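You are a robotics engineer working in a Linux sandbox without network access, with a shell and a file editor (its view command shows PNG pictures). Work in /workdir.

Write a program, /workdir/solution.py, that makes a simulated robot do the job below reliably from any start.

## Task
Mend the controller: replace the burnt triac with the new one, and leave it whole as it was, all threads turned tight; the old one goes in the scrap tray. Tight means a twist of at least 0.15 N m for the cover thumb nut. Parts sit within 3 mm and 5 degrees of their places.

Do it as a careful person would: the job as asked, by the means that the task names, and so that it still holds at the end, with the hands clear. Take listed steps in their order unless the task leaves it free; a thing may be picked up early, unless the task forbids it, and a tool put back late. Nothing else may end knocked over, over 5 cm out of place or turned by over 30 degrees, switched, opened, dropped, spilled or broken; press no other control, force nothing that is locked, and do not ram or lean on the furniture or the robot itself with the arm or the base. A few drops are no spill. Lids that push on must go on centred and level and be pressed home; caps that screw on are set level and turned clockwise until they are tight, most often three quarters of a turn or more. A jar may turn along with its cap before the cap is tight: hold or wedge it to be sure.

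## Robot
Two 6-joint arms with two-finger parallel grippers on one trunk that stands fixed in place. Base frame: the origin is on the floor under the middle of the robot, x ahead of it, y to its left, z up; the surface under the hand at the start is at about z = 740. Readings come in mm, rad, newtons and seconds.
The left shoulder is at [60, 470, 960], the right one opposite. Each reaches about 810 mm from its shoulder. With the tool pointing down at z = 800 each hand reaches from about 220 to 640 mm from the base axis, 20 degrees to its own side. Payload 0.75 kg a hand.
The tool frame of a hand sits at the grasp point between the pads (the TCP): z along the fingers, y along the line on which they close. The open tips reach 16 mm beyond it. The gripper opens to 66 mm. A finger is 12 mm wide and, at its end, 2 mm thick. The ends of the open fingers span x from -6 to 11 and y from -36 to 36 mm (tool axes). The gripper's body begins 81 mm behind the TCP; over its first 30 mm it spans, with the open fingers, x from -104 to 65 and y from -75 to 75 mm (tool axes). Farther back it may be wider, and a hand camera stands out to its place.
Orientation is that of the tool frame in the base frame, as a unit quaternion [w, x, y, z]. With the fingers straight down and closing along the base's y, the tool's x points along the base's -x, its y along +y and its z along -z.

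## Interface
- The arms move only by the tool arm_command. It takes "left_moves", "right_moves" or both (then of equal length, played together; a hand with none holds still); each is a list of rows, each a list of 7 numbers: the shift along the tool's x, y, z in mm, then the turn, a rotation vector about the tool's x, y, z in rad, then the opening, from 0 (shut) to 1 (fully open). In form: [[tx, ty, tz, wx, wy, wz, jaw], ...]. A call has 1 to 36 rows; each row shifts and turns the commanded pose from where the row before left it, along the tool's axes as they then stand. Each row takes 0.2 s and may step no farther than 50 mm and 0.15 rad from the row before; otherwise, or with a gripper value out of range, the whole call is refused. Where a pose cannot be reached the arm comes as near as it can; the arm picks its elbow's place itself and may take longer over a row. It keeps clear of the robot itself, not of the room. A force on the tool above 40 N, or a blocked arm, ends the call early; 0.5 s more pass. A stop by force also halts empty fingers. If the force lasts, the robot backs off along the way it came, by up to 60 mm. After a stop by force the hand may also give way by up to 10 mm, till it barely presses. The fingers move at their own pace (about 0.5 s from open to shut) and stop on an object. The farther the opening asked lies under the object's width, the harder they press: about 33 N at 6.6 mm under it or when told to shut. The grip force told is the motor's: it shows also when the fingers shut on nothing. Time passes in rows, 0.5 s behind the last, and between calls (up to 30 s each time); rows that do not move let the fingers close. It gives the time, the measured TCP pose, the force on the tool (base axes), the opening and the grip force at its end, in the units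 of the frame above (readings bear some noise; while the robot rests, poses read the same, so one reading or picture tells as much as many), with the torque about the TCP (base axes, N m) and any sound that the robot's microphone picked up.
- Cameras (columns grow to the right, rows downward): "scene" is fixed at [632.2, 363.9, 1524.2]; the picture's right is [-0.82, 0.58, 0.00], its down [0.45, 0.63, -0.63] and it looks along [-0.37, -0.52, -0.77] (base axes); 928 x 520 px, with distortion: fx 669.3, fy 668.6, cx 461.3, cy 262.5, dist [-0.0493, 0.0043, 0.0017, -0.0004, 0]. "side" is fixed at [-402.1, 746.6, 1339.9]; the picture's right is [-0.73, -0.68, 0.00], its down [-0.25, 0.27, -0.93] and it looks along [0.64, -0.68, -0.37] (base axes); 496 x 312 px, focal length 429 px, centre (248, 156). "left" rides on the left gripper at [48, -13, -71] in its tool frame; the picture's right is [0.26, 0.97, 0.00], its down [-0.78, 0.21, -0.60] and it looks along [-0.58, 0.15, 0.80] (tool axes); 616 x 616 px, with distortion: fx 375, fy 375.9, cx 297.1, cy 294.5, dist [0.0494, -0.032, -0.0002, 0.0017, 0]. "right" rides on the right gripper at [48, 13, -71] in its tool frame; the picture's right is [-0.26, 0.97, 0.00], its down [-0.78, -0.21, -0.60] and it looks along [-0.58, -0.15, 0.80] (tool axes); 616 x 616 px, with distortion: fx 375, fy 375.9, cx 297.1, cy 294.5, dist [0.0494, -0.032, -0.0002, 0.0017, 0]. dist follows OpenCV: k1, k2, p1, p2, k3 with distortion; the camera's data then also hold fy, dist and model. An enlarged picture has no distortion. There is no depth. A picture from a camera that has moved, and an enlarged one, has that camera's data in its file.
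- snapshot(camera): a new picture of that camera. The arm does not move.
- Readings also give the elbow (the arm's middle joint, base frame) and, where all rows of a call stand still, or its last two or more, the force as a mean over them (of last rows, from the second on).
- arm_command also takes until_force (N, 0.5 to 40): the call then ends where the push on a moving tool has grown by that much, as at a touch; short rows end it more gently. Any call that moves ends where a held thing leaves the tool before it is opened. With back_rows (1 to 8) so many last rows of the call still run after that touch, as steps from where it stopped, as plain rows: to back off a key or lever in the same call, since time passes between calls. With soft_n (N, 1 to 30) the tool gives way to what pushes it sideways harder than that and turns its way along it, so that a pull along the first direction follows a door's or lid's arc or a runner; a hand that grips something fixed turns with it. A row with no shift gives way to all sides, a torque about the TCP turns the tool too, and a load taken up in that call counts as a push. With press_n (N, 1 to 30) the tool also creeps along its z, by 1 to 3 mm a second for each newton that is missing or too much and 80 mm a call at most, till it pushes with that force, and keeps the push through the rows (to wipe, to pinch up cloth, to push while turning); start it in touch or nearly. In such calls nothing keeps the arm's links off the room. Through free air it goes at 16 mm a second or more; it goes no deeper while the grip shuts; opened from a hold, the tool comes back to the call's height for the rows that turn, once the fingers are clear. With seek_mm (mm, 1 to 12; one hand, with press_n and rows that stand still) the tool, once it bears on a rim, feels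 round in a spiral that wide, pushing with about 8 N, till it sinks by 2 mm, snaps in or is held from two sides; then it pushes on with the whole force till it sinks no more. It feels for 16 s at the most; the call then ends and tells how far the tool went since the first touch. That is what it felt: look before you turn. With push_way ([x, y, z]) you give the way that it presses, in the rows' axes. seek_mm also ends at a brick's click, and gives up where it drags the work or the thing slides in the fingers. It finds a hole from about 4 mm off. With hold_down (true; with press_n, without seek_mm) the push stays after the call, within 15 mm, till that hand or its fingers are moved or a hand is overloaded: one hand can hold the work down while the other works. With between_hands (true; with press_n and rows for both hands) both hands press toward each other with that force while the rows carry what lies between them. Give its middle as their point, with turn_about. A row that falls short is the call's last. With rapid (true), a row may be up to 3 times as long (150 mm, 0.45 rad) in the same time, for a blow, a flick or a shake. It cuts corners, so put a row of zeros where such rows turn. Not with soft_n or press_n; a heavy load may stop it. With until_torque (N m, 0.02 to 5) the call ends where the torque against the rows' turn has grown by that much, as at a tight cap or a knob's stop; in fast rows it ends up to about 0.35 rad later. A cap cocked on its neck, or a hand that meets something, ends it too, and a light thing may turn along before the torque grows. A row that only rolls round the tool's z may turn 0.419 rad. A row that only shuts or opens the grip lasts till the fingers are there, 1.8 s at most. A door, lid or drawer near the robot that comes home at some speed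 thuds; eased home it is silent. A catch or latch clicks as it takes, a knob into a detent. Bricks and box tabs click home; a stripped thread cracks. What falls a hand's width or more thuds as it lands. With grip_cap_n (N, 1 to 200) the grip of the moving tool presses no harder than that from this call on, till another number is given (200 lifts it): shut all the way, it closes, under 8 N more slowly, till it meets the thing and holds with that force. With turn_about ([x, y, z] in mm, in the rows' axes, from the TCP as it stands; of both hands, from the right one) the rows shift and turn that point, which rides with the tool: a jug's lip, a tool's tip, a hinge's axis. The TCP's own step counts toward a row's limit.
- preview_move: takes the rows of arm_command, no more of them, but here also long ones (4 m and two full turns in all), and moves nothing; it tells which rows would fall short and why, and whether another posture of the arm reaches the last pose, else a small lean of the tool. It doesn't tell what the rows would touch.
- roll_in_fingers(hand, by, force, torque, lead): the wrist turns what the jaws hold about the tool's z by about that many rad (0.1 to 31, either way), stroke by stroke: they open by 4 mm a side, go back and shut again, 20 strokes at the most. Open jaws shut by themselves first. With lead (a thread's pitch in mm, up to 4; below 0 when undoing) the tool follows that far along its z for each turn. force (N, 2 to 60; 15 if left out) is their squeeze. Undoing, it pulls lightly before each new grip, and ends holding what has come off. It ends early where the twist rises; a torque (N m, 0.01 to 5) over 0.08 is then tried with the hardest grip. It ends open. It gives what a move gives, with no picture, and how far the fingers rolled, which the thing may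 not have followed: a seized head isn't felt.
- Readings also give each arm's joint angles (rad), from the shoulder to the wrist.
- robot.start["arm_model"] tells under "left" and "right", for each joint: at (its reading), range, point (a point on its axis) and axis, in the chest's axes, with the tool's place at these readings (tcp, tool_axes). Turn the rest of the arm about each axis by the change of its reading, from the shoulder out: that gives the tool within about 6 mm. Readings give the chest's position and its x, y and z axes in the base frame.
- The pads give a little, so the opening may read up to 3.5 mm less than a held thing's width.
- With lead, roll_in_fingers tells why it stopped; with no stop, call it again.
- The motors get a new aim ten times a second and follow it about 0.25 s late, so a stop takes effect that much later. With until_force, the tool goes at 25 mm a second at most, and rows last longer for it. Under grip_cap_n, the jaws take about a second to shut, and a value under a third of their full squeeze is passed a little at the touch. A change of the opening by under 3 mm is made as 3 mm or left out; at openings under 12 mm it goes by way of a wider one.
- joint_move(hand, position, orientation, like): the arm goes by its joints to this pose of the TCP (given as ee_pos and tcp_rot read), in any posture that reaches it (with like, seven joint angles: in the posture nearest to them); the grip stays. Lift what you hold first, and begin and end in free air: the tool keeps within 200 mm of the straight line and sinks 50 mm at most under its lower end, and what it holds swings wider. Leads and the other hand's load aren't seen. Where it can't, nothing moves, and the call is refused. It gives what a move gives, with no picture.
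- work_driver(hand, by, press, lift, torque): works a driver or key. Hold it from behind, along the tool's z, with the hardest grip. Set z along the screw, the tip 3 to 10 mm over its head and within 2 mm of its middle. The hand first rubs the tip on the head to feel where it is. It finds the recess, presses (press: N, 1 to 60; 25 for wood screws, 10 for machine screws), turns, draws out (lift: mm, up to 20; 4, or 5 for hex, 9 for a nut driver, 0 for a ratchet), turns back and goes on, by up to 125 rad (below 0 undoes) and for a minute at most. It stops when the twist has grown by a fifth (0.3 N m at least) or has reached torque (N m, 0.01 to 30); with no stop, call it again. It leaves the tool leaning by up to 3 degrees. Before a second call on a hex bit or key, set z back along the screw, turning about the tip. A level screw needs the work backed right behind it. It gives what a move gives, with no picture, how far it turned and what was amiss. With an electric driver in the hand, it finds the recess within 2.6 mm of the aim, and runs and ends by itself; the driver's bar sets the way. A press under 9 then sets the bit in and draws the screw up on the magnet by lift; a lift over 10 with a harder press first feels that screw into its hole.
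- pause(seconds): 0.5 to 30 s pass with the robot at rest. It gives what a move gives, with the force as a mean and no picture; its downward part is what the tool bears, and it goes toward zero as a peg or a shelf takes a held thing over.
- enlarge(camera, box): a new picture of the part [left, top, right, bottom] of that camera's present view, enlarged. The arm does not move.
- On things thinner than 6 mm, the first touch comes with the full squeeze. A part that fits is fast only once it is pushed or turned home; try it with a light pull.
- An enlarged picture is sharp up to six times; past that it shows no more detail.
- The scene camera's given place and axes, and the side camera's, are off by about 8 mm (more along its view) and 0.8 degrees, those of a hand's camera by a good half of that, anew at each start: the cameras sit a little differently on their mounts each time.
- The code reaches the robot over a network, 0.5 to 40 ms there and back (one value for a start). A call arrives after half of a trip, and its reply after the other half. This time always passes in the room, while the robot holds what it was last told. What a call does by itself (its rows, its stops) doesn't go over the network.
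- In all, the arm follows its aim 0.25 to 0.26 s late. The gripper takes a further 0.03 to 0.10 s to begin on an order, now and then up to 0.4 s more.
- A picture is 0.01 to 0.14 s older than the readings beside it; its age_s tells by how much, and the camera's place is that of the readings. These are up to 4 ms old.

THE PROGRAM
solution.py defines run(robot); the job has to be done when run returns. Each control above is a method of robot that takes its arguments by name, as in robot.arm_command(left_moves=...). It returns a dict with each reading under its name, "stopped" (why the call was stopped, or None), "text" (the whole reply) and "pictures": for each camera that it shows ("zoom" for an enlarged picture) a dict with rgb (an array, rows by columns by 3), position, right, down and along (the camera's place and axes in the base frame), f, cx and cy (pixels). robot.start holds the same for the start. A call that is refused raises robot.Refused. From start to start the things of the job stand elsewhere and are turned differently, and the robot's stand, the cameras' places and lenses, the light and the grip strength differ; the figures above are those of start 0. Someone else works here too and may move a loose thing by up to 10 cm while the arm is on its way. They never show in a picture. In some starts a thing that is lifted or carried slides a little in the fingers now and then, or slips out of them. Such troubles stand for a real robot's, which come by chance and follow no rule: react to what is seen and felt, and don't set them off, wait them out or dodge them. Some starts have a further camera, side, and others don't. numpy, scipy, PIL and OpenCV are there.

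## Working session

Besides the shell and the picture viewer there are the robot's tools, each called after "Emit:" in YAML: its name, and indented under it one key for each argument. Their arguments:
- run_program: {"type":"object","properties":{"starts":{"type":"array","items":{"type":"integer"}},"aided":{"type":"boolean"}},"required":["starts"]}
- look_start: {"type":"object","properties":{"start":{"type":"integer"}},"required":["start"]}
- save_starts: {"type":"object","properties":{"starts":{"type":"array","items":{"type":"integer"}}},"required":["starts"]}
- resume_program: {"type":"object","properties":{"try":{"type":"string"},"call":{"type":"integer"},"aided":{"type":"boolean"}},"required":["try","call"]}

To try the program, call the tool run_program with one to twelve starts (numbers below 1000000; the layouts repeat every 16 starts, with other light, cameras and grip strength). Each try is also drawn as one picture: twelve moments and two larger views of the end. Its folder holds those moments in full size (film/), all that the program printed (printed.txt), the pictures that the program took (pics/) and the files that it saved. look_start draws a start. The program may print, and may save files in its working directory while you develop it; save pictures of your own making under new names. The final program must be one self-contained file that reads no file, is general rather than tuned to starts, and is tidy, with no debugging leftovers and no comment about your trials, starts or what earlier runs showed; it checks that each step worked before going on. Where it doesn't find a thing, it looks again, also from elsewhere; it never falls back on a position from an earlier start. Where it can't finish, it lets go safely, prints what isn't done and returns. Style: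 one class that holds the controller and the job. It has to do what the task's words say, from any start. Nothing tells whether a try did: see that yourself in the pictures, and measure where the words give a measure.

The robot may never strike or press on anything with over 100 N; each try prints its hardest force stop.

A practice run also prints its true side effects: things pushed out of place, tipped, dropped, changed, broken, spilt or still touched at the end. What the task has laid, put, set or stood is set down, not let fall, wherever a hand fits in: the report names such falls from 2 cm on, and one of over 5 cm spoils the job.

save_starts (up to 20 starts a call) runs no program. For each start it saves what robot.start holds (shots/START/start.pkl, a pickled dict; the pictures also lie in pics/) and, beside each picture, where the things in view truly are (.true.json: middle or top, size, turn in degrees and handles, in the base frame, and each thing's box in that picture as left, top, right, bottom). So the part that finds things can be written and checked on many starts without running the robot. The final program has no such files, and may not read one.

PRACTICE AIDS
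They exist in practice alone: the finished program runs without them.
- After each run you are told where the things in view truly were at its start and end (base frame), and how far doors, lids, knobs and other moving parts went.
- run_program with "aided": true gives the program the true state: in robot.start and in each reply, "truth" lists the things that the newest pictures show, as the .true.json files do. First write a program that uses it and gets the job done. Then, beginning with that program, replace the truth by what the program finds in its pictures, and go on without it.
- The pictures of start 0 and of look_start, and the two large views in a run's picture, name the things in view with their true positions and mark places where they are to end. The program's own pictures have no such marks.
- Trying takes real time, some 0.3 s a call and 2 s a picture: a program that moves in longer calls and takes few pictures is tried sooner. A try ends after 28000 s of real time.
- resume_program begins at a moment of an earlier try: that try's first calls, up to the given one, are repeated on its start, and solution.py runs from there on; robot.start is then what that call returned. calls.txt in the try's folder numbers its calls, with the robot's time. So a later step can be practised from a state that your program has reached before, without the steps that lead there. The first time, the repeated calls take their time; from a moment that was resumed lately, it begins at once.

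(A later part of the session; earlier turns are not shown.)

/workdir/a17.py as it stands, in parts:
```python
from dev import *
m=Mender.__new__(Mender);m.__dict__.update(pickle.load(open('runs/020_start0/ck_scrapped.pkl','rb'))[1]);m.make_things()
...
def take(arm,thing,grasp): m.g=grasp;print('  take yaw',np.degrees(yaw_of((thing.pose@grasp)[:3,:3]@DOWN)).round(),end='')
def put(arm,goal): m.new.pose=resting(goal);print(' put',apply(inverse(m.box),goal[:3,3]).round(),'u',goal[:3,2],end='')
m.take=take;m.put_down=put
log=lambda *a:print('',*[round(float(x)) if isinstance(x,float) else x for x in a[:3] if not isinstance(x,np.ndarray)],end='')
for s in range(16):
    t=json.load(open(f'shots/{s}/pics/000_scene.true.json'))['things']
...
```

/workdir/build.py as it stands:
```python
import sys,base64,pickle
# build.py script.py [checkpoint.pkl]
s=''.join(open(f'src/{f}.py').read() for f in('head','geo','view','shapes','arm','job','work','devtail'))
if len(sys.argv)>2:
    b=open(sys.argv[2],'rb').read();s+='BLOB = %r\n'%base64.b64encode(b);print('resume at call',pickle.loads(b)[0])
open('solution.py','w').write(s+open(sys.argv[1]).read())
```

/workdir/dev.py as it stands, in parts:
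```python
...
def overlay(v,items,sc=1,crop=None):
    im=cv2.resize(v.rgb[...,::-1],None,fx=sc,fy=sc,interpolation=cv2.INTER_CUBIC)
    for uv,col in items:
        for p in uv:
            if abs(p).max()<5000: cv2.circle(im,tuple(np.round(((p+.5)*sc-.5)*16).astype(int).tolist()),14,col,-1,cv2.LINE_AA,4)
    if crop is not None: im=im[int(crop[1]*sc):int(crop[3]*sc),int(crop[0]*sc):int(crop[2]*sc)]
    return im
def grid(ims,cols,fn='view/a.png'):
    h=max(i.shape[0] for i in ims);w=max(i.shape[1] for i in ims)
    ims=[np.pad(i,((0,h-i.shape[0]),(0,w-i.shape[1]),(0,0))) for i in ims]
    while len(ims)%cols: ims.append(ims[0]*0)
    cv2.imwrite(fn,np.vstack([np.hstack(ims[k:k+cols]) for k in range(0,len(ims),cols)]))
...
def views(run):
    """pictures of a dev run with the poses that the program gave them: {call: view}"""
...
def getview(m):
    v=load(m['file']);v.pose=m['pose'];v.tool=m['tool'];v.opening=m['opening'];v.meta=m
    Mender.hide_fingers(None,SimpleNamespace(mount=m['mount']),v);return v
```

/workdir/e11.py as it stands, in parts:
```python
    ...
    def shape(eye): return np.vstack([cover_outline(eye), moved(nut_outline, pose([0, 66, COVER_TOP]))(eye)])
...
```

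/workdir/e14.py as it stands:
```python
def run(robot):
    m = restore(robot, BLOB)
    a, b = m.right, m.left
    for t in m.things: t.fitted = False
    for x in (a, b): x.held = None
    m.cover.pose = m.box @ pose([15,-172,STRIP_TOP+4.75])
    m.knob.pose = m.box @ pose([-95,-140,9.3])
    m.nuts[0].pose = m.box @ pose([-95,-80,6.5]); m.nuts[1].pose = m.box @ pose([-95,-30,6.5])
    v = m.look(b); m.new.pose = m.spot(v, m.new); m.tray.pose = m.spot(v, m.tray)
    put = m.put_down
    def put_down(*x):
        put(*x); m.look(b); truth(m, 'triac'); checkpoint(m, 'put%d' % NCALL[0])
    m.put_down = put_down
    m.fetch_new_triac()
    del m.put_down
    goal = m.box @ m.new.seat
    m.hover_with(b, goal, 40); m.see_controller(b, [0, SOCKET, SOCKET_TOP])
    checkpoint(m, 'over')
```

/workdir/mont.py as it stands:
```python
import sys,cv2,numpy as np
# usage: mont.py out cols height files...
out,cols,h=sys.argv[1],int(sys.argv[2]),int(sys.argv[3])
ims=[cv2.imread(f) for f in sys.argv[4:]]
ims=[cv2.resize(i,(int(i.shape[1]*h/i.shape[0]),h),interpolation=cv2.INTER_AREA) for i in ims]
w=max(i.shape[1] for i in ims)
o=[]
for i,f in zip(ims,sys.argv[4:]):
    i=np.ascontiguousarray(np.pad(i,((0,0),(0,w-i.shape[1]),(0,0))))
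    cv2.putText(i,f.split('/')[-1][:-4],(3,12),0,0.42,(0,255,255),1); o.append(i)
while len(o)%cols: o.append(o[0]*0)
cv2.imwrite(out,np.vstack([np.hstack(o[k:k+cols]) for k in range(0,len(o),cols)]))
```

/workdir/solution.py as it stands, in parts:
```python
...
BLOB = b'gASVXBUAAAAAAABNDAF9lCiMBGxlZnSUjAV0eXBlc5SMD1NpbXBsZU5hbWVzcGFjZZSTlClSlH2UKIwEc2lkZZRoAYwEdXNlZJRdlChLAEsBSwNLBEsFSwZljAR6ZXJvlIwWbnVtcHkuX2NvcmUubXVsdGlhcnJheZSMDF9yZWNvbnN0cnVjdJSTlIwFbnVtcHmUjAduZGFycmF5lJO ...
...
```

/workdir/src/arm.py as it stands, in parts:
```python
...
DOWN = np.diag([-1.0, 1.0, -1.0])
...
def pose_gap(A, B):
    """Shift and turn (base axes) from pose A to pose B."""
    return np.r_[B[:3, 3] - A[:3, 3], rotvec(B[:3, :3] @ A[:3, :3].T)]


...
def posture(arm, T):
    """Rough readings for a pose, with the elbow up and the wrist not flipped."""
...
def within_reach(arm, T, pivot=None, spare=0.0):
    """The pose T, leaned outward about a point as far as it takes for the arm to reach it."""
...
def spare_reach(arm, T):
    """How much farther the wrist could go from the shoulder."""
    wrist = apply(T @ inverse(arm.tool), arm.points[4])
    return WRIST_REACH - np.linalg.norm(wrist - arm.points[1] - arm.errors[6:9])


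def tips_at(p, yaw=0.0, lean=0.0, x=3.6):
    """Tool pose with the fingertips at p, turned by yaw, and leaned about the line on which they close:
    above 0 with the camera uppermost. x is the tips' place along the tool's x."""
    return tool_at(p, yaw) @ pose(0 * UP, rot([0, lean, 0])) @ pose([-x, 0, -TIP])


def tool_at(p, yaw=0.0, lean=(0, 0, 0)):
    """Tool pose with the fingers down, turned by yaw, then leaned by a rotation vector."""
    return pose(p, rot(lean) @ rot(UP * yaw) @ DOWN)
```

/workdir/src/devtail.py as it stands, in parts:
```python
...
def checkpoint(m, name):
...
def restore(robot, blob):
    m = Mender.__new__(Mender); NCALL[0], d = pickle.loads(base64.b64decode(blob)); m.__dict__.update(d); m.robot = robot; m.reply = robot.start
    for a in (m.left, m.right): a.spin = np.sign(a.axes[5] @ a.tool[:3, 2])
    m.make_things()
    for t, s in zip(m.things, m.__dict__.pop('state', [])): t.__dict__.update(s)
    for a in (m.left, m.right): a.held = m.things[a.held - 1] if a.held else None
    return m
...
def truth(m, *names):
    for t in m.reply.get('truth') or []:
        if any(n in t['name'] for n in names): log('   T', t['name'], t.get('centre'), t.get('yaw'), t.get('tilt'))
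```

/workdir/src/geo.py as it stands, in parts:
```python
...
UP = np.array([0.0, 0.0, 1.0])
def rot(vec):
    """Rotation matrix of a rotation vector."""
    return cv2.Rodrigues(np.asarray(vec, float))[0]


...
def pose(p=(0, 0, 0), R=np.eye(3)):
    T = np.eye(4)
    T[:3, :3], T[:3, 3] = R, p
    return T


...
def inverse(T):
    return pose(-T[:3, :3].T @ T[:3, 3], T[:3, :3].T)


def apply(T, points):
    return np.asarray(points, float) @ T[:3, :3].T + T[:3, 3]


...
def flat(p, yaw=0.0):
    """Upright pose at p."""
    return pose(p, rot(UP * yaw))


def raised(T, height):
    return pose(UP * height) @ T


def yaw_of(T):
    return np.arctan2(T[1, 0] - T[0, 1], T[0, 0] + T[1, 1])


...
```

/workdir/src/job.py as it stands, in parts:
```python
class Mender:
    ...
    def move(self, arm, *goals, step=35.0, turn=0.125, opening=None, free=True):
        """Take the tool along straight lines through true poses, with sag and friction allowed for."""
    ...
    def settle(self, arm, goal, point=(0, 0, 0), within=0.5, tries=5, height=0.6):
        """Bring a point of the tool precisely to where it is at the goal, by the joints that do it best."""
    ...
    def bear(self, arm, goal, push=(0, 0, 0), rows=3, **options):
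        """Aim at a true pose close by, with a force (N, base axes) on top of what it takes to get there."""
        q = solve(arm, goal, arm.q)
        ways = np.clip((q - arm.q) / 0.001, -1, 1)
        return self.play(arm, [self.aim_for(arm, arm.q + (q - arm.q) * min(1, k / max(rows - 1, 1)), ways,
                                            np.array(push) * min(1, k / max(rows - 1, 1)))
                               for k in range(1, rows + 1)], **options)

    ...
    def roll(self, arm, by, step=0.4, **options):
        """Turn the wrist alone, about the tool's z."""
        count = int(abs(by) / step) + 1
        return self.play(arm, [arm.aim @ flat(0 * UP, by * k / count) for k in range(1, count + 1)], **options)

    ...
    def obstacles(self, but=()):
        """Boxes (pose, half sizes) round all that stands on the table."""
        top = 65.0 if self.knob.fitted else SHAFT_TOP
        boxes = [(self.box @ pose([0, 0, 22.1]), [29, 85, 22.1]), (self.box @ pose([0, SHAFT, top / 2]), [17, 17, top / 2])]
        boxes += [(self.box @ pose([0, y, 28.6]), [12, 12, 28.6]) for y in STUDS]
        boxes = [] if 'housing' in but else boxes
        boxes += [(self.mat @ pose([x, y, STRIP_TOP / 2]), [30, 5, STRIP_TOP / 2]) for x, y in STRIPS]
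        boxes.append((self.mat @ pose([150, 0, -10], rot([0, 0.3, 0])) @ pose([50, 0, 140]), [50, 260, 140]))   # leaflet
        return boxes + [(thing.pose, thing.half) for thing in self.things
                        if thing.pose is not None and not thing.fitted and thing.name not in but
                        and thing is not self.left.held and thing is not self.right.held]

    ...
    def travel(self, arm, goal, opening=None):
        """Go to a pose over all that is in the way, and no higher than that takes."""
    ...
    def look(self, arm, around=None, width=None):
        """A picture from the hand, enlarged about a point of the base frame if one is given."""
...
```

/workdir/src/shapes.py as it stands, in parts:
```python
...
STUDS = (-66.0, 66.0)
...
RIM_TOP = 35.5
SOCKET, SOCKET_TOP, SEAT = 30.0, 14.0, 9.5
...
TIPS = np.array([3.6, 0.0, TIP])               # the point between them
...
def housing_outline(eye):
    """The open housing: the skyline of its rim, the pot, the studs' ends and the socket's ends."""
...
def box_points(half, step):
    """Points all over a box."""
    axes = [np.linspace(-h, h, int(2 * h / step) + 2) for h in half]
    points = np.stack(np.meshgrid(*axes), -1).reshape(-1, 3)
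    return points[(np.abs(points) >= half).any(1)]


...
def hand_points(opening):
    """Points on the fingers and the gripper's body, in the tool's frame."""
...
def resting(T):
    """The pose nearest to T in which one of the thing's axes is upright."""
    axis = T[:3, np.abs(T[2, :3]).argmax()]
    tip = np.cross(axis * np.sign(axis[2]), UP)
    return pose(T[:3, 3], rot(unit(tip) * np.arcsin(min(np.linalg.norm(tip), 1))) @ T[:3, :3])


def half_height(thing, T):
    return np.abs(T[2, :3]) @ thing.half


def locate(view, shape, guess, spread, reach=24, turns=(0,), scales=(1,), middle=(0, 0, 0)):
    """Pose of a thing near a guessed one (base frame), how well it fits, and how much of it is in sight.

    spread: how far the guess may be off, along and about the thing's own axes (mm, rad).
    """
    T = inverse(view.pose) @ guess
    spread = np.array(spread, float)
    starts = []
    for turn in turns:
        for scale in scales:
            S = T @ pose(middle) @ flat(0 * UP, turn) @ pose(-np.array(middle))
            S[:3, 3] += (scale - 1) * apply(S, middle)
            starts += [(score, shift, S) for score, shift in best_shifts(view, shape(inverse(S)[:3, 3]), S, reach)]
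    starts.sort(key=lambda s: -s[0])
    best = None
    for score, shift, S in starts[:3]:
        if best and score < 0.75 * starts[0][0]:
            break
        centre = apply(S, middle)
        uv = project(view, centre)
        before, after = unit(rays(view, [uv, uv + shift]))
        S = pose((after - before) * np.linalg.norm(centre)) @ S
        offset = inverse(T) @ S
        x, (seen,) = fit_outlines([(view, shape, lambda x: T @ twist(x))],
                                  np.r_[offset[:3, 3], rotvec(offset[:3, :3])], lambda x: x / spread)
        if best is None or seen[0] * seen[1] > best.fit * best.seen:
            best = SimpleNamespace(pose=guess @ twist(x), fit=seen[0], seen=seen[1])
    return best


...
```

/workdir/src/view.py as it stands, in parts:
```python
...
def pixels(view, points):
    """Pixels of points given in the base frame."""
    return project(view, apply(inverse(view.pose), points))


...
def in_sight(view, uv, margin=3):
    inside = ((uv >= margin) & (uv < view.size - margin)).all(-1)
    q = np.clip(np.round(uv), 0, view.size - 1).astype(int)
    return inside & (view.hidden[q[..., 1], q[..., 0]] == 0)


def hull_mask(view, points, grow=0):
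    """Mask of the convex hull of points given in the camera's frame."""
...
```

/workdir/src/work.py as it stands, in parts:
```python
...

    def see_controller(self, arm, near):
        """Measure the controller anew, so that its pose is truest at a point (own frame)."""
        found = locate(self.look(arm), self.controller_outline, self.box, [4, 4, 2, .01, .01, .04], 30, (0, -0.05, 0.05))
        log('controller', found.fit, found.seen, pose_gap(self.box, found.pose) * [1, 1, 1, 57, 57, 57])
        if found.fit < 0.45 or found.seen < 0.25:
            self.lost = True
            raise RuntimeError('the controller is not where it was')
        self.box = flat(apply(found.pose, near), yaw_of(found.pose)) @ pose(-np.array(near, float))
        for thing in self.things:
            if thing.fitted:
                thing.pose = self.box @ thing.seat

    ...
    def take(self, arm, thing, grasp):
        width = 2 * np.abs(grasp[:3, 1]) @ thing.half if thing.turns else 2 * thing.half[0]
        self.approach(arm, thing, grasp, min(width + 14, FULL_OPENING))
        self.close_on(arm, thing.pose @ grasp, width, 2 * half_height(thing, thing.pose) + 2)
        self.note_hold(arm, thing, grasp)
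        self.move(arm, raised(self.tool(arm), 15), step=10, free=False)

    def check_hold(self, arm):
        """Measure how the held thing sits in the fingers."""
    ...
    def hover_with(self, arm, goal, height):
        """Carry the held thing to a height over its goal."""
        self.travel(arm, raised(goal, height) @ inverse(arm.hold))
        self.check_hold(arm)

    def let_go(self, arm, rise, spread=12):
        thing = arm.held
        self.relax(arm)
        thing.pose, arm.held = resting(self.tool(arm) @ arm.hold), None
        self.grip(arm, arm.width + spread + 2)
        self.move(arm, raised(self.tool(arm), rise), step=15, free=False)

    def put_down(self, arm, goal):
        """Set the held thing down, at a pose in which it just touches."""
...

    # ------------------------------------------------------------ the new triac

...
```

View /workdir/view/a.png

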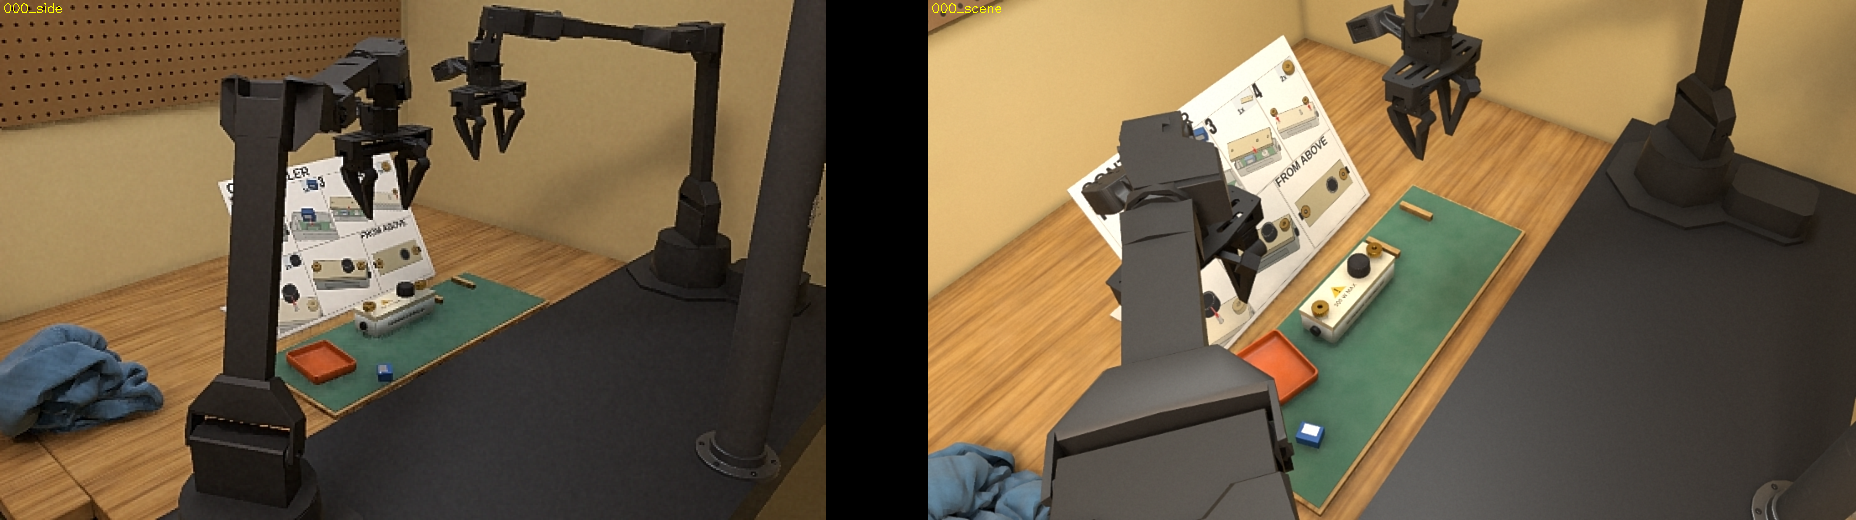

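```bash
cd /workdir && python3 - <<'E'
j=open('src/job.py').read()
j=j.replace("""[50, 260, 140]))   # leaflet
""","""[50, 260, 140]))   # leaflet
        boxes.append((pose([0, 0, 700]), [150, 600, 145]))                                        # the robot's stand
""")
open('src/job.py','w').write(j)
w=open('src/work.py').read()
w=w[:w.index('    # ------------------------------------------------------------ the new triac')]
w+='''    # ------------------------------------------------------------ choosing grasps and places

    def feasible(self, arm, thing, tool, grasp):
        """Room that the open hand has at a pose of the tool; below zero if the arm can't take it well."""
        if spare_reach(arm, raised(tool, 40)) < 15:
            return -1
        q = posture(arm, tool)
        if abs(q[5]) > 2.7 or abs(q[3]) > 1.3 or not 0.35 < q[4] < 2.05:
            return -1
        return self.room(apply(tool, hand_points(width_in(thing, grasp) + 14)), [thing.name])

    def best_grasp(self, arm, thing, start, tools):
        """Room and grasp for the first of these tool poses that has plenty of room, or else for the roomiest."""
        best = (-99, None)
        for tool in tools:
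            grasp = inverse(start) @ tool
            best = max(best, (self.feasible(arm, thing, tool, grasp), grasp), key=lambda plan: plan[0])
            if best[0] > 8:
                break
        return best

    def top_grasp(self, arm, thing, start):
        """A grasp from above, leaned outward if the reach calls for it."""
        yaws = [np.arctan2(start[1, k], start[0, k]) + turn for k in (1, 0, 2) if abs(start[2, k]) < 0.7
                for turn in (-np.pi / 2, np.pi / 2)]
        yaws = sorted(yaws[:2], key=np.cos, reverse=True) + yaws[2:]
        p = start[:3, 3] - 2 * UP
        return self.best_grasp(arm, thing, start, (within_reach(arm, tips_at(p, yaw), p, 20) for yaw in yaws))

    def triac_grasp(self, start):
        """The grasp that brings the new triac on: by its faces if it stands, else one that can tip it up."""
        if start[2, 2] > 0.7:
            tools = [start @ tips_at(2 * UP, yaw, 0.6) for yaw in (np.pi / 2, -np.pi / 2)]
            return self.best_grasp(self.left, self.new, start, tools)
        ways = [start[:3, 2]] if start[2, 2] > -0.7 else [start[:3, 0], -start[:3, 0]]
        tools = [tips_at(start[:3, 3] - 1.5 * UP, np.arctan2(-way[1], -way[0]), -0.73) for way in ways]
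        return self.best_grasp(self.left, self.new, start, tools)

    def triac_place(self, grasp, R):
        """A place and a turn for the triac, held at orientation R, with room for this grasp and the next."""
        thing = self.new
        height = self.level + half_height(thing, pose(0 * UP, R))
        spots = [apply(self.mat, [x, y, 0])[:2] for x in range(-75, 50, 20) for y in range(70, 251, 20)]
        best = (4, None)
        for p in sorted(spots, key=lambda p: np.hypot(*(p - thing.pose[:2, 3]))):
            if self.room([[*p, height]], [thing.name]) < 30:
                continue
            for turn in sorted(np.arange(-np.pi, np.pi, np.pi / 8), key=abs):
                goal = pose([*p, height], rot(UP * turn) @ R)
                room = self.feasible(self.left, thing, goal @ grasp, grasp)
                if room > best[0]:
                    after = resting(goal)
                    room = min(room, self.feasible(self.left, thing, after @ tips_at(2 * UP, np.pi / 2, 0.6), grasp)
                               if after[2, 2] > 0.7 else self.triac_grasp(after)[0])
                    best = max(best, (room, goal), key=lambda plan: plan[0])
                if best[0] > 15:
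                    return goal
        if best[1] is None:
            raise RuntimeError('there is no room to turn the new triac')
        return best[1]

    def fetch_new_triac(self):
        """Stand the new triac up, and take it by its faces."""
        arm, thing = self.left, self.new
        for _ in range(6):
            start = thing.pose
            room, grasp = self.triac_grasp(start)
            log('plan', start[2, 2], room)
            if room < 6:
                grasp, R = self.top_grasp(arm, thing, start)[1], start[:3, :3]
            elif start[2, 2] > 0.7:
                return self.take(arm, thing, grasp)
            else:
                R = rot((start @ grasp)[:3, 1] * 1.38) @ start[:3, :3]
            goal = self.triac_place(grasp, R)
            self.take(arm, thing, grasp)
            self.put_down(arm, goal)
        raise RuntimeError('the new triac does not stand up')
'''
w=w.replace("width = 2 * np.abs(grasp[:3, 1]) @ thing.half if thing.turns else 2 * thing.half[0]","width = width_in(thing, grasp)")
open('src/work.py','w').write(w)
s=open('src/shapes.py').read()
s=s.replace('''def locate(''','''def width_in(thing, grasp):
    """Width of a thing between the fingers."""
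    return 2 * (thing.half[np.abs(grasp[:3, 1]).argmax()] if thing.turns else thing.half[0])


def locate(''',1)
open('src/shapes.py','w').write(s)
a=open('a17.py').read()
a=a.replace("log=lambda *a:print('',*[round(float(x)) if isinstance(x,float) else x for x in a[:3] if not isinstance(x,np.ndarray)],end='')","def log(*a):print(' |',round(float(a[2])),end='')").replace("'u',goal[:3,2],","'tool',np.degrees(yaw_of((goal@m.g)[:3,:3]@DOWN)).round(),")
open('a17.py','w').write(a)
E
sed -i 's/^def log(\*a):print/def log(*a):print/; s/^from dev import \*/from dev import *\nimport dev/; s/^for s in range(16):/dev.log=log\nfor s in range(16):/' a17.py; python3 a17.py
```

```text
0 | 8  take yaw -130.0 put [-120.  250.   13.] tool -108.0 | 16  take yaw -18.0 t 0.5
1 | 8  take yaw -149.0 put [-120.  150.   13.] tool 99.0 | 26  take yaw -172.0 t 0.0
2 | -6  take yaw 41.0 put [-120.  130.    8.] tool 41.0 | 26  take yaw 41.0 put [-80. 150.  13.] tool 86.0 | 17  take yaw 176.0 t 0.5
3 | -1  take yaw -62.0 put [-120.  170.    8.] tool -107.0 | 47  take yaw 73.0 put [-80. 170.  13.] tool 73.0 | 18  take yaw 163.0 t 0.3
4 | 23  take yaw -131.0 put [-80. 170.  13.] tool 162.0 | 19  take yaw -109.0 t 0.3
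5 | 40  take yaw 11.0 put [-120.  210.   13.] tool -102.0 | 16  take yaw -12.0 t 0.6
6 | -1  take yaw -73.0 put [-80. 210.   8.] tool -118.0 | 24  take yaw 62.0 put [-120.  210.   13.] tool -96.0 | 16  take yaw -6.0 t 0.4
7 | -1  take yaw -20.0 put [-120.  170.    8.] tool 2.0 | 40  take yaw 3.0 put [-80. 150.  13.] tool 70.0 | 20  take yaw 160.0 t 0.5
8 | -1  take yaw -88.0 put [-120.  170.    8.] tool 2.0 | 26  take yaw 2.0 put [-120.  250.   13.] tool -88.0 | 16  take yaw 2.0 t 0.6
9 | 9  take yaw 24.0 put [-20. 250.  13.] tool 91.0 | 22  take yaw -179.0 t 0.5
10 | 8  take yaw -146.0 put [-80. 170.  13.] tool 79.0 | 16  take yaw 169.0 t 0.1
11 | -1  take yaw -10.0 put [-120.  150.    8.] tool 13.0 | 30  take yaw 13.0 put [-80. 150.  13.] tool 80.0 | 16  take yaw 170.0 t 0.4
12 | 44  take yaw 73.0 put [-120.  230.   13.] tool -107.0 | 16  take yaw -17.0 t 0.9
13 | -1  take yaw -36.0 put [-120.  150.    8.] tool -126.0 | 37  take yaw 54.0 put [-120.  210.   13.] tool -104.0 | 16  take yaw -14.0 t 0.5
14 | -1  take yaw -28.0 put [-120.  150.    8.] tool -118.0 | 39  take yaw 62.0 put [-120.  250.   13.] tool -95.0 | 18  take yaw -6.0 t 0.7
15 | 22  take yaw 49.0 put [-80. 210.  13.] tool 72.0 | 19  take yaw 161.0 t 0.0
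```

```bash
cd /workdir && python3 build.py e14.py runs/020_start0/ck_scrapped.pkl && python3 -c "import solution" && grep -n "^278\|^ *278" runs/020_start0/calls.txt | cut -c1-150; sed -n 316,321p runs/020_start0/calls.txt | cut -c1-120
```

```text
resume at call 278
278:278 350.1 s snapshot
```

Emit:
resume_program:
  try: "020_start0"
  call: 278
  aided: true

```text
start 0: the program ran to its end; ended at 388 s after 30 calls; force stops 0; side effects: mend module is still touched; mend module does not stay where it was left; picture: runs/021_start0/film.png
truly, at the start (base frame, mm): cream cover middle [444.0, -97.0, 790.0], turned -90.0 degrees; triac middle [312.0, 59.0, 759.0], turned 140.0 degrees; cover thumb nut middle [444.0, -31.0, 801.0], turned -90.0 degrees; cover thumb nut middle [444.0, -163.0, 801.0], turned -90.0 degrees; black controller knob middle [444.0, -123.0, 807.0], turned -90.0 degrees; scrap tray top [412.0, 108.0, 755.0], turned -8.0 degrees; scrap tray middle [412.0, 108.0, 760.0], turned -8.0 degrees; controller housing middle [444.0, -97.0, 781.0], turned -90.0 degrees; green project board middle [399.0, -97.0, 751.0], turned -90.0 degrees; controller leaflet middle [648.0, -118.0, 873.0], turned -90.0 degrees
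truly, at the end (base frame, mm): cream cover middle [458.0, -268.0, 768.0], turned -91.0 degrees; triac middle [441.0, -66.0, 808.0], turned -91.0 degrees; cover thumb nut middle [350.0, -129.0, 757.0], turned 176.0 degrees; cover thumb nut middle [351.0, -177.0, 757.0], turned 119.0 degrees; black controller knob middle [352.0, -237.0, 760.0], turned -90.0 degrees; burnt triac middle [412.0, 112.0, 766.0], turned -91.0 degrees; scrap tray top [412.0, 108.0, 755.0], turned -8.0 degrees; controller housing middle [441.0, -97.0, 781.0], turned -90.0 degrees; green project board middle [399.0, -96.0, 751.0], turned -90.0 degrees; scrap tray middle [412.0, 108.0, 760.0], turned -8.0 degrees; controller leaflet middle [648.0, -118.0, 873.0], turned -90.0 degrees
[279]   spot new triac [313.3   55.95] 31.537 31.962 0.988 1.000
[279]   spot new triac [313.3   55.95] 31.537 31.962 0.404 1.000
[279]   spot new triac [313.3   55.95] 31.537 31.962 0.361 1.000
[279]   spot new triac [313.3   55.95] 31.537 31.962 0.410 1.000
[279]   spot tray [414.38 103.72] 83.315 103.973 1.000 0.653
[279] plan -0.000 7.924
[281] sight new triac 0.916 1.000 [ 0.77 -2.65  0.26 -0.88  0.22 -0.38]
[283] settled 1 [-0.52  0.75 -0.09 11.39  3.74 -0.38]
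[285] settled 1 [-0.42 -0.46  1.46 -0.86 -1.22  2.63]
[287] gripped 28.800
[290] hold new triac 0.856 0.711 [ 1.57  0.05 -1.15 -0.31 -0.23  0.07]
[291] settled 0 [ 0.82 -1.19 -0.05  5.46 -1.47 -3.08]
[292] put new triac [-0.75  1.09 -0.09 -0.03  0.    0.14]
[296]    T triac [322.0, 152.0, 762.0] 162.000 0
[296]    T burnt triac [412.0, 112.0, 766.0] -91.000 0
[296] CHECKPOINT put296 t 373.800
[296] plan 1.000 14.793
[298] sight new triac 0.816 1.000 [-1.99 -2.14 -0.82  1.24 -0.85  0.53]
[299] settled 0 [-0.57  0.61  0.65  1.79 -0.24 -2.9 ]
[302] settled 2 [ 0.05 -0.69 -0.33  5.54  5.77 -1.21]
[304] gripped 14.800
[307] hold new triac 0.947 0.658 [-0.36  0.14 -0.99 -0.17 -0.17  0.17]
[308] controller 0.964 0.500 [ 0.49  0.93  1.83  0.22 -0.14 -0.02]
[308] CHECKPOINT over t 388.400
```

```bash
cd /workdir && python3 mont.py view/a.png 4 400 runs/021_start0/pics/*[0-9]_{left,zoom}.png; ls runs/021_start0/pics | grep png | tr '\n' ' '; sed -n 1,400p runs/021_start0/calls.txt | tail -4
```

```text
327_left.png 328_left.png 331_zoom.png 340_zoom.png 346_left.png 349_zoom.png 358_zoom.png 359_left.png 305 383.8 s arm_command
306 388.4 s arm_command
307 388.4 s enlarge
308 388.5 s snapshot
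```

View /workdir/view/a.png

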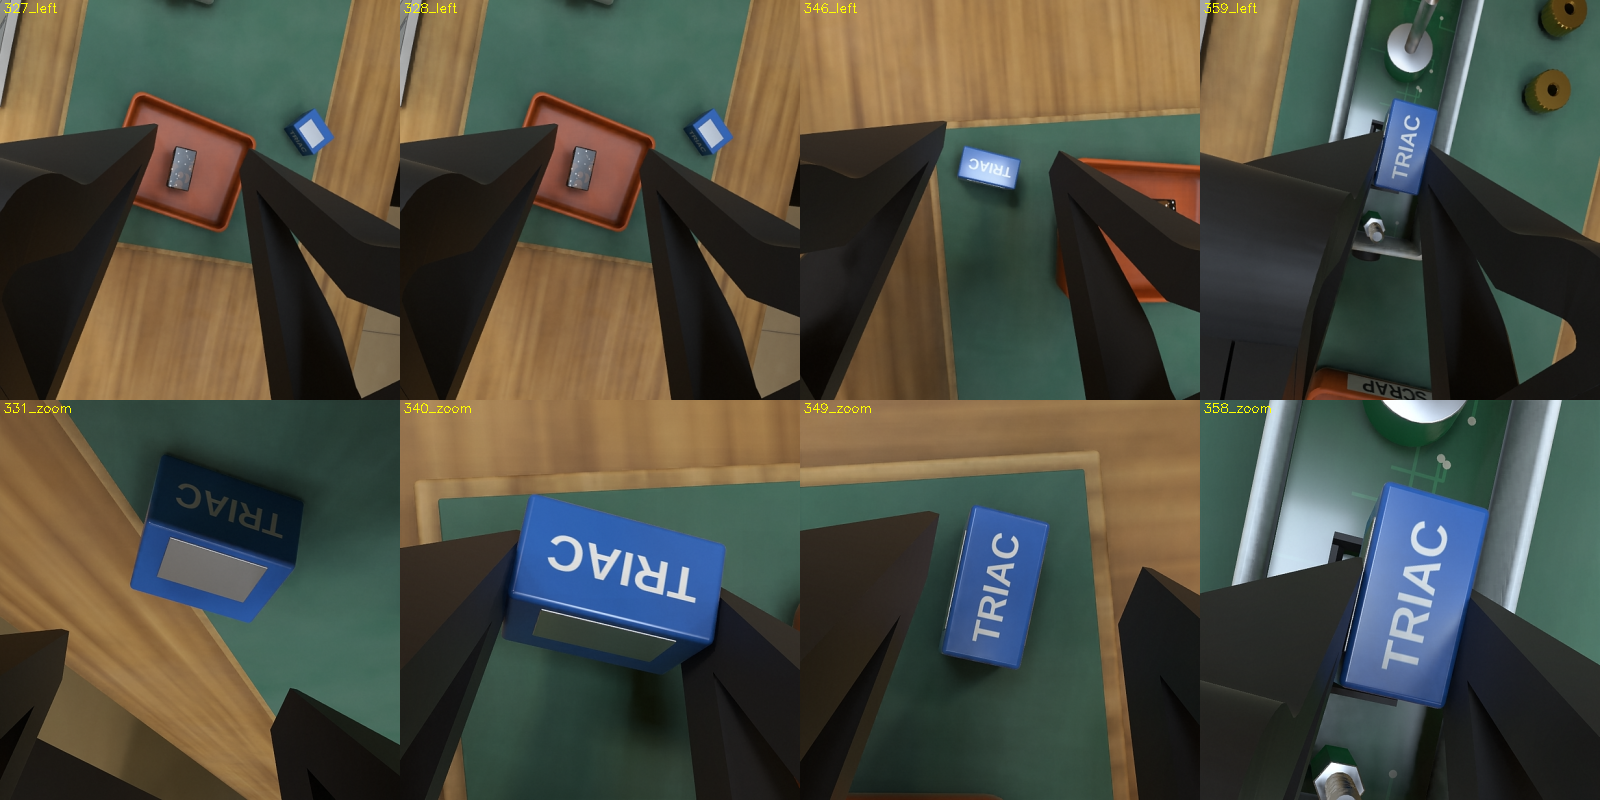

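```bash
cd /workdir && cat > e15.py <<'E'
def run(robot):
    m = restore(robot, BLOB)
    a, b = m.right, m.left
    goal = m.box @ m.new.seat
    T = goal @ inverse(b.hold)
    m.move(b, raised(T, 14), step=12); m.see_controller(b, [0, SOCKET, SOCKET_TOP])
    goal = m.box @ m.new.seat
    T = goal @ inverse(b.hold); P = b.hold[:3,3]
    m.move(b, raised(T, 9), step=4); m.settle(b, raised(T, 9), P, 0.4, 6)
    checkpoint(m, 'hover')
    def gap(tag): log(tag, pose_gap(goal, m.tool(b) @ b.hold) * [1,1,1,57,57,57], b.force, b.opening, m.reply['text'][:0])
    gap('hover')
    m.bear(b, T, 0*UP, 5); gap('down'); truth(m, 'triac')
    for F in (4, 8, 14, 20, 28):
        m.bear(b, T, -F*UP); gap('push %d' % F); log(m.reply['text'][-200:].replace('\n', ' | '))
    m.look(b); truth(m, 'triac', 'hous')
    m.check_hold(b)
    m.let_go(b, 30); m.look(b); truth(m, 'triac', 'hous')
    m.new.fitted = True
    checkpoint(m, 'in')
E
python3 build.py e15.py runs/021_start0/ck_over.pkl
```

```text
resume at call 308
```

Emit:
resume_program:
  try: "021_start0"
  call: 308
  aided: true

```text
start 0: the program ran to its end; ended at 407 s after 21 calls; force stops 0; side effects: none; picture: runs/022_start0/film.png
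truly, at the start (base frame, mm): cream cover middle [444.0, -97.0, 790.0], turned -90.0 degrees; triac middle [312.0, 59.0, 759.0], turned 140.0 degrees; cover thumb nut middle [444.0, -31.0, 801.0], turned -90.0 degrees; cover thumb nut middle [444.0, -163.0, 801.0], turned -90.0 degrees; black controller knob middle [444.0, -123.0, 807.0], turned -90.0 degrees; scrap tray top [412.0, 108.0, 755.0], turned -8.0 degrees; scrap tray middle [412.0, 108.0, 760.0], turned -8.0 degrees; controller housing middle [444.0, -97.0, 781.0], turned -90.0 degrees; green project board middle [399.0, -97.0, 751.0], turned -90.0 degrees; controller leaflet middle [648.0, -118.0, 873.0], turned -90.0 degrees
truly, at the end (base frame, mm): cream cover middle [458.0, -268.0, 768.0], turned -91.0 degrees; triac middle [441.0, -67.0, 772.0], turned -90.0 degrees; cover thumb nut middle [350.0, -129.0, 757.0], turned 176.0 degrees; cover thumb nut middle [351.0, -177.0, 757.0], turned 119.0 degrees; black controller knob middle [352.0, -237.0, 760.0], turned -90.0 degrees; burnt triac middle [412.0, 112.0, 766.0], turned -91.0 degrees; scrap tray top [412.0, 108.0, 755.0], turned -8.0 degrees; controller housing middle [440.0, -97.0, 781.0], turned -90.0 degrees; green project board middle [400.0, -97.0, 751.0], turned -90.0 degrees; scrap tray middle [412.0, 108.0, 760.0], turned -8.0 degrees; controller leaflet middle [648.0, -118.0, 873.0], turned -90.0 degrees
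[310] controller 0.991 0.403 [-0.09 -0.77 -1.18  0.04 -0.2   0.04]
[317] settled 6 [  0.77  -1.4    0.17 -11.96  -4.42   7.3 ]
[317] CHECKPOINT hover t 396.100
[317] hover [-0.77  1.4   8.83  0.68  0.25 -0.42] [-2.7  3.8 -0.6] 14.800 
[318] down [ 0.08 -0.19  3.46  0.1   0.42  0.08] [-1.6  3.   6.3] 14.800 
[318]    T triac [441.0, -68.0, 773.0] -90.000 0
[318]    T burnt triac [412.0, 112.0, 766.0] -91.000 0
[319] push 4 [ 0.34 -0.18  3.22 -0.25  0.25 -0.24] [-0.4  2.7 12. ] 14.800 
[319] 163.0, -406.1, 1241.1] | left joints allow a turn about the tool's z of: [5.061, -0.873] | chest position: [-0.3, -0.1, 959.8] | chest axes: [[1.0, 0.0, 0.0002], [0.0, 1.0, -0.0001], [-0.0002, 0.0001, 1.0]]
[320] push 8 [ 0.42 -0.24  3.19 -0.08  0.15  0.  ] [-0.4  3.9 16.7] 14.800 
[320] [163.0, -406.1, 1241.1] | left joints allow a turn about the tool's z of: [5.061, -0.873] | chest position: [-0.4, 0.0, 959.8] | chest axes: [[1.0, 0.0, 0.0003], [0.0, 1.0, -0.0002], [-0.0003, 0.0002, 1.0]]
[321] push 14 [ 0.32 -0.22  3.04 -0.29 -0.1  -0.21] [-1.8  3.5 19.9] 14.800 
[321] 163.0, -406.1, 1241.1] | left joints allow a turn about the tool's z of: [5.061, -0.873] | chest position: [-0.4, -0.1, 959.8] | chest axes: [[1.0, 0.0, 0.0003], [0.0, 1.0, -0.0001], [-0.0003, 0.0001, 1.0]]
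[322] push 20 [ 0.45 -0.25  3.1  -0.13 -0.06 -0.13] [-2.1  2.7 23.3] 14.800 
[322] 163.0, -406.1, 1241.1] | left joints allow a turn about the tool's z of: [5.061, -0.873] | chest position: [-0.4, -0.1, 959.8] | chest axes: [[1.0, 0.0, 0.0004], [0.0, 1.0, -0.0001], [-0.0004, 0.0001, 1.0]]
[323] !! None ['heard: snap']
[323] push 28 [-0.09  0.15  1.98 -0.09 -0.26 -0.02] [ 1.9 -1.2 32.8] 14.800 
[323] 1, 1241.1] | left joints allow a turn about the tool's z of: [5.061, -0.873] | chest position: [-0.6, -0.1, 959.8] | chest axes: [[1.0, 0.0, 0.0005], [0.0, 1.0, -0.0001], [-0.0005, 0.0001, 1.0]] | heard: snap
[324]    T triac [441.0, -67.0, 772.0] -91.000 0
[324]    T burnt triac [412.0, 112.0, 766.0] -91.000 0
[324]    T controller housing [441.0, -97.0, 781.0] -90.000 0
[325] hold new triac 0.641 0.684 [ 0.05  0.22 -0.28 -0.03 -0.68 -0.1 ]
[329]    T triac [441.0, -67.0, 772.0] -90.000 0
[329]    T burnt triac [412.0, 112.0, 766.0] -91.000 0
[329]    T controller housing [440.0, -97.0, 781.0] -90.000 0
[329] CHECKPOINT in t 406.600
```

```bash
cd /workdir && cat > e16.py <<'E'
def run(robot):
    m = restore(robot, BLOB)
    a, b = m.right, m.left
    m.travel(b, tool_at([330, 230, 950]))
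    log([k for k in m.reply if 'left' not in k and 'right' not in k])
    m.take(a, m.cover, tips_at([0,0,-2.4], np.pi/2))
    goal = m.box @ m.cover.seat
    m.hover_with(a, goal @ pose([-75, 10, 0]), 34); m.see_controller(a, [0, 0, 45])
    goal = m.box @ m.cover.seat
    T = goal @ inverse(a.hold)
    m.move(a, raised(T, 34)); m.look(a); m.move(a, raised(T, 29), step=3); m.settle(a, raised(T, 29), TIPS, 0.5, 4)
    checkpoint(m, 'hover')
    def gap(tag): log(tag, pose_gap(goal, m.tool(a) @ a.hold) * [1,1,1,57,57,57], a.force, a.opening)
    for z in (21, 13, 6, 0):
        m.bear(a, raised(T, z), 0*UP, 4); gap('down %d' % z)
    m.bear(a, T, -6*UP); gap('push'); m.check_hold(a)
    m.let_go(a, 40); m.cover.fitted = True; m.see_controller(a, [0, 0, 44]); truth(m, 'cover', 'hous')
    checkpoint(m, 'covered')
    nut = m.nuts[0]
    m.take(a, nut, tips_at([0,0,-2.5], 0, 0, 0))
    goal = m.box @ nut.seat
    m.hover_with(a, goal, 30); m.see_controller(a, [0, -66, 50])
    goal = m.box @ nut.seat
    T = goal @ inverse(a.hold)
    m.move(a, raised(T, 12), step=8); m.settle(a, raised(T, 11), a.hold[:3,3], 0.4, 4)
    checkpoint(m, 'nut')
    m.bear(a, raised(T, 5), 0*UP, 4); gap('down')
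    m.bear(a, raised(T, 5), -5*UP); gap('push'); m.look(a); truth(m, 'nut')
    for k in range(4):
        m.roll(a, 0.5); gap('roll')
    m.check_hold(a); truth(m, 'nut', 'hous')
    m.let_go(a, 30); m.look(a); truth(m, 'nut', 'hous')
E
python3 build.py e16.py runs/022_start0/ck_in.pkl
```

```text
resume at call 329
```

Emit:
resume_program:
  try: "022_start0"
  call: 329
  aided: true

```text
start 0: the program crashed; ended at 422 s after 12 calls; force stops 0; side effects: mend cover is still touched; picture: runs/023_start0/film.png
truly, at the start (base frame, mm): cream cover middle [444.0, -97.0, 790.0], turned -90.0 degrees; triac middle [312.0, 59.0, 759.0], turned 140.0 degrees; cover thumb nut middle [444.0, -31.0, 801.0], turned -90.0 degrees; cover thumb nut middle [444.0, -163.0, 801.0], turned -90.0 degrees; black controller knob middle [444.0, -123.0, 807.0], turned -90.0 degrees; scrap tray top [412.0, 108.0, 755.0], turned -8.0 degrees; scrap tray middle [412.0, 108.0, 760.0], turned -8.0 degrees; controller housing middle [444.0, -97.0, 781.0], turned -90.0 degrees; green project board middle [399.0, -97.0, 751.0], turned -90.0 degrees; controller leaflet middle [648.0, -118.0, 873.0], turned -90.0 degrees
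truly, at the end (base frame, mm): cream cover middle [361.0, -90.0, 819.0], turned -91.0 degrees; triac middle [441.0, -67.0, 772.0], turned -90.0 degrees; cover thumb nut middle [350.0, -129.0, 757.0], turned 176.0 degrees; cover thumb nut middle [351.0, -177.0, 757.0], turned 119.0 degrees; black controller knob middle [352.0, -237.0, 760.0], turned -90.0 degrees; burnt triac middle [412.0, 112.0, 766.0], turned -91.0 degrees; scrap tray top [412.0, 108.0, 755.0], turned -8.0 degrees; green project board middle [400.0, -97.0, 751.0], turned -90.0 degrees; controller housing middle [440.0, -97.0, 781.0], turned -90.0 degrees; scrap tray middle [412.0, 108.0, 760.0], turned -8.0 degrees; controller leaflet middle [648.0, -118.0, 873.0], turned -90.0 degrees; blue t-shirt middle [603.0, 434.0, 786.0], its own corners (two of the hem, then the upper outer ends) [[561.0, 336.0, 742.0], [579.0, 368.0, 741.0], [642.0, 337.0, 770.0], [629.0, 338.0, 744.0]], the middle of its top edge [624.0, 493.0, 819.0], 12% lying open
[330] ['stopped', 'text', 'time_s', 'chest position', 'chest axes', 'truth', 'pictures']
[332] sight cover 1.000 0.795 [ 4.58  0.91  3.12  0.12 -0.06  0.45]
[334] settled 1 [-1.04 -0.47  0.86  3.51  6.43  1.1 ]
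[335] settled 0 [-0.01 -0.69  1.27  2.64 -0.77  0.04]
[337] gripped 56.900
[340] hold cover 0.909 0.713 [-0.62 -0.09 -0.47  0.26 -0.11  0.4 ]
[341] controller 0.979 0.169 [ 0.42  2.62  0.38 -0.02 -0.01  0.85]
Traceback (most recent call last):
  File "solution.py", line 1364, in run
    m.hover_with(a, goal @ pose([-75, 10, 0]), 34); m.see_controller(a, [0, 0, 45])
                                                    ~~~~~~~~~~~~~~~~^^^^^^^^^^^^^^^
  File "solution.py", line 1088, in see_controller
    raise RuntimeError('the controller is not where it was')
RuntimeError: the controller is not where it was
```

```bash
cd /workdir && cat > a19.py <<'E'
from dev import *
M=views('runs/023_start0');ims=[]
for k in M:
    v=getview(M[k]);m=M[k];it=[]
    def pr(shape,T):return pixels(v,apply(T,shape(apply(inverse(T),v.pose[:3,3]))[:,:3]))
    it.append((pr(housing_outline,m['box']),(0,0,255)))
    ims.append(overlay(v,it,.9))
grid(ims,3)
E
python3 a19.py
```

```text
(no output)
```

View /workdir/view/a.png

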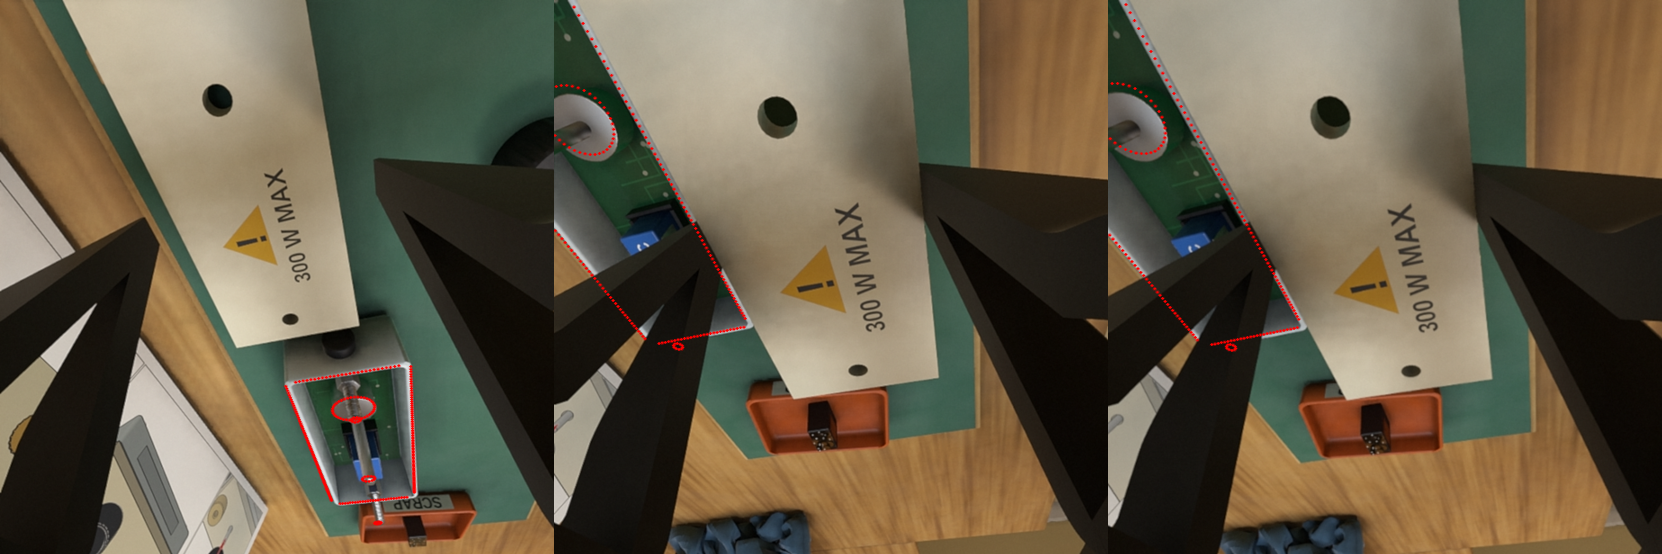

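```bash
cd /workdir && cat > a20.py <<'E'
from dev import *
M=views('runs/023_start0');m=M[max(M)];v=getview(m);mount=m['mount']
half=np.array([29,78,4.75])
for yaw in (np.pi/2,-np.pi/2):
  g=tips_at([0,0,-2.4],yaw)
  hid=v.hidden+hull_mask(v,apply(inverse(mount)@inverse(g),box_points(half+1,10)[apply(inverse(mount)@inverse(g),box_points(half+1,10))[:,2]>10]))
  w=SimpleNamespace(**v.__dict__);w.hidden=hid
  for z in (34,60):
    print('yaw',round(yaw),'z',z)
    for dy in (-120,-80,-40,0,40,80):
        row=[]
        for dx in (-110,-90,-70,-50,0,50,70,90,110):
            w.pose=pose([dx,dy,39.45+z])@g@mount
            P=housing_outline(w.pose[:3,3])[:,:3]
            row.append(in_sight(w,pixels(w,P)).mean())
        print(dy,np.array(row))
E
python3 a20.py
```

```text
yaw 2 z 34
-120 [0.37 0.56 0.53 0.52 0.3  0.29 0.34 0.13 0.  ]
-80 [0.34 0.49 0.34 0.38 0.15 0.24 0.39 0.14 0.06]
-40 [0.32 0.47 0.34 0.31 0.   0.29 0.41 0.23 0.16]
0 [0.12 0.31 0.26 0.23 0.   0.23 0.27 0.15 0.1 ]
40 [0.09 0.16 0.09 0.11 0.   0.09 0.14 0.09 0.09]
80 [0.1  0.18 0.13 0.14 0.   0.14 0.19 0.11 0.06]
yaw 2 z 60
-120 [0.39 0.35 0.4  0.36 0.15 0.18 0.12 0.14 0.03]
-80 [0.48 0.33 0.29 0.19 0.   0.23 0.24 0.25 0.17]
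-40 [0.47 0.49 0.37 0.19 0.   0.32 0.37 0.33 0.26]
0 [0.3  0.27 0.26 0.17 0.   0.22 0.24 0.22 0.15]
40 [0.21 0.14 0.15 0.16 0.   0.11 0.12 0.2  0.17]
80 [0.18 0.14 0.14 0.11 0.   0.13 0.17 0.17 0.09]
yaw -2 z 34
-120 [0.   0.   0.   0.   0.   0.08 0.04 0.04 0.  ]
-80 [0.06 0.11 0.19 0.14 0.   0.17 0.18 0.18 0.1 ]
-40 [0.13 0.2  0.32 0.25 0.   0.17 0.22 0.31 0.15]
0 [0.17 0.19 0.22 0.15 0.   0.18 0.15 0.27 0.17]
40 [0.1  0.09 0.28 0.23 0.   0.36 0.32 0.37 0.18]
80 [0.06 0.14 0.39 0.33 0.15 0.38 0.47 0.62 0.36]
yaw -2 z 60
-120 [0.   0.   0.   0.   0.   0.04 0.09 0.05 0.03]
-80 [0.09 0.17 0.17 0.13 0.   0.11 0.2  0.22 0.18]
-40 [0.24 0.36 0.3  0.24 0.   0.16 0.21 0.28 0.36]
0 [0.26 0.32 0.23 0.17 0.   0.17 0.19 0.18 0.31]
40 [0.12 0.14 0.19 0.22 0.   0.19 0.33 0.3  0.29]
80 [0.11 0.24 0.24 0.31 0.   0.19 0.38 0.48 0.52]
```

```bash
cd /workdir && python3 - <<'E'
w=open('src/work.py').read()
w=w.replace('''    def see_controller(self, arm, near):
        """Measure the controller anew, so that its pose is truest at a point (own frame)."""''','''    def see_controller(self, arm, near, ignore=0.0):
        """Measure the controller anew, so that its pose is truest at a point (own frame).
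        From a poor viewpoint, shifts up to some millimetres can be ignored."""''')
w=w.replace('''        self.box = flat(apply(found.pose, near), yaw_of(found.pose)) @ pose(-np.array(near, float))
''','''        ends = [[0, y, RIM_TOP] for y in STUDS]
        if np.abs(apply(found.pose, ends) - apply(self.box, ends))[:, :2].max() > ignore:
            self.box = flat(apply(found.pose, near), yaw_of(found.pose)) @ pose(-np.array(near, float))
''')
open('src/work.py','w').write(w)
e=open('e16.py').read()
e=e.replace("""    log([k for k in m.reply if 'left' not in k and 'right' not in k])
""","""    m.travel(a, m.box @ tips_at([0,-25,80], np.pi/2), 66); m.see_controller(a, [0,0,45])
""").replace("goal @ pose([-75, 10, 0]), 34); m.see_controller(a, [0, 0, 45])","goal @ pose([-55, -120, 0]), 34); m.see_controller(a, [0, 0, 45], 3.5)")
open('e16.py','w').write(e)
E
python3 build.py e16.py runs/022_start0/ck_in.pkl
```

```text
resume at call 329
```

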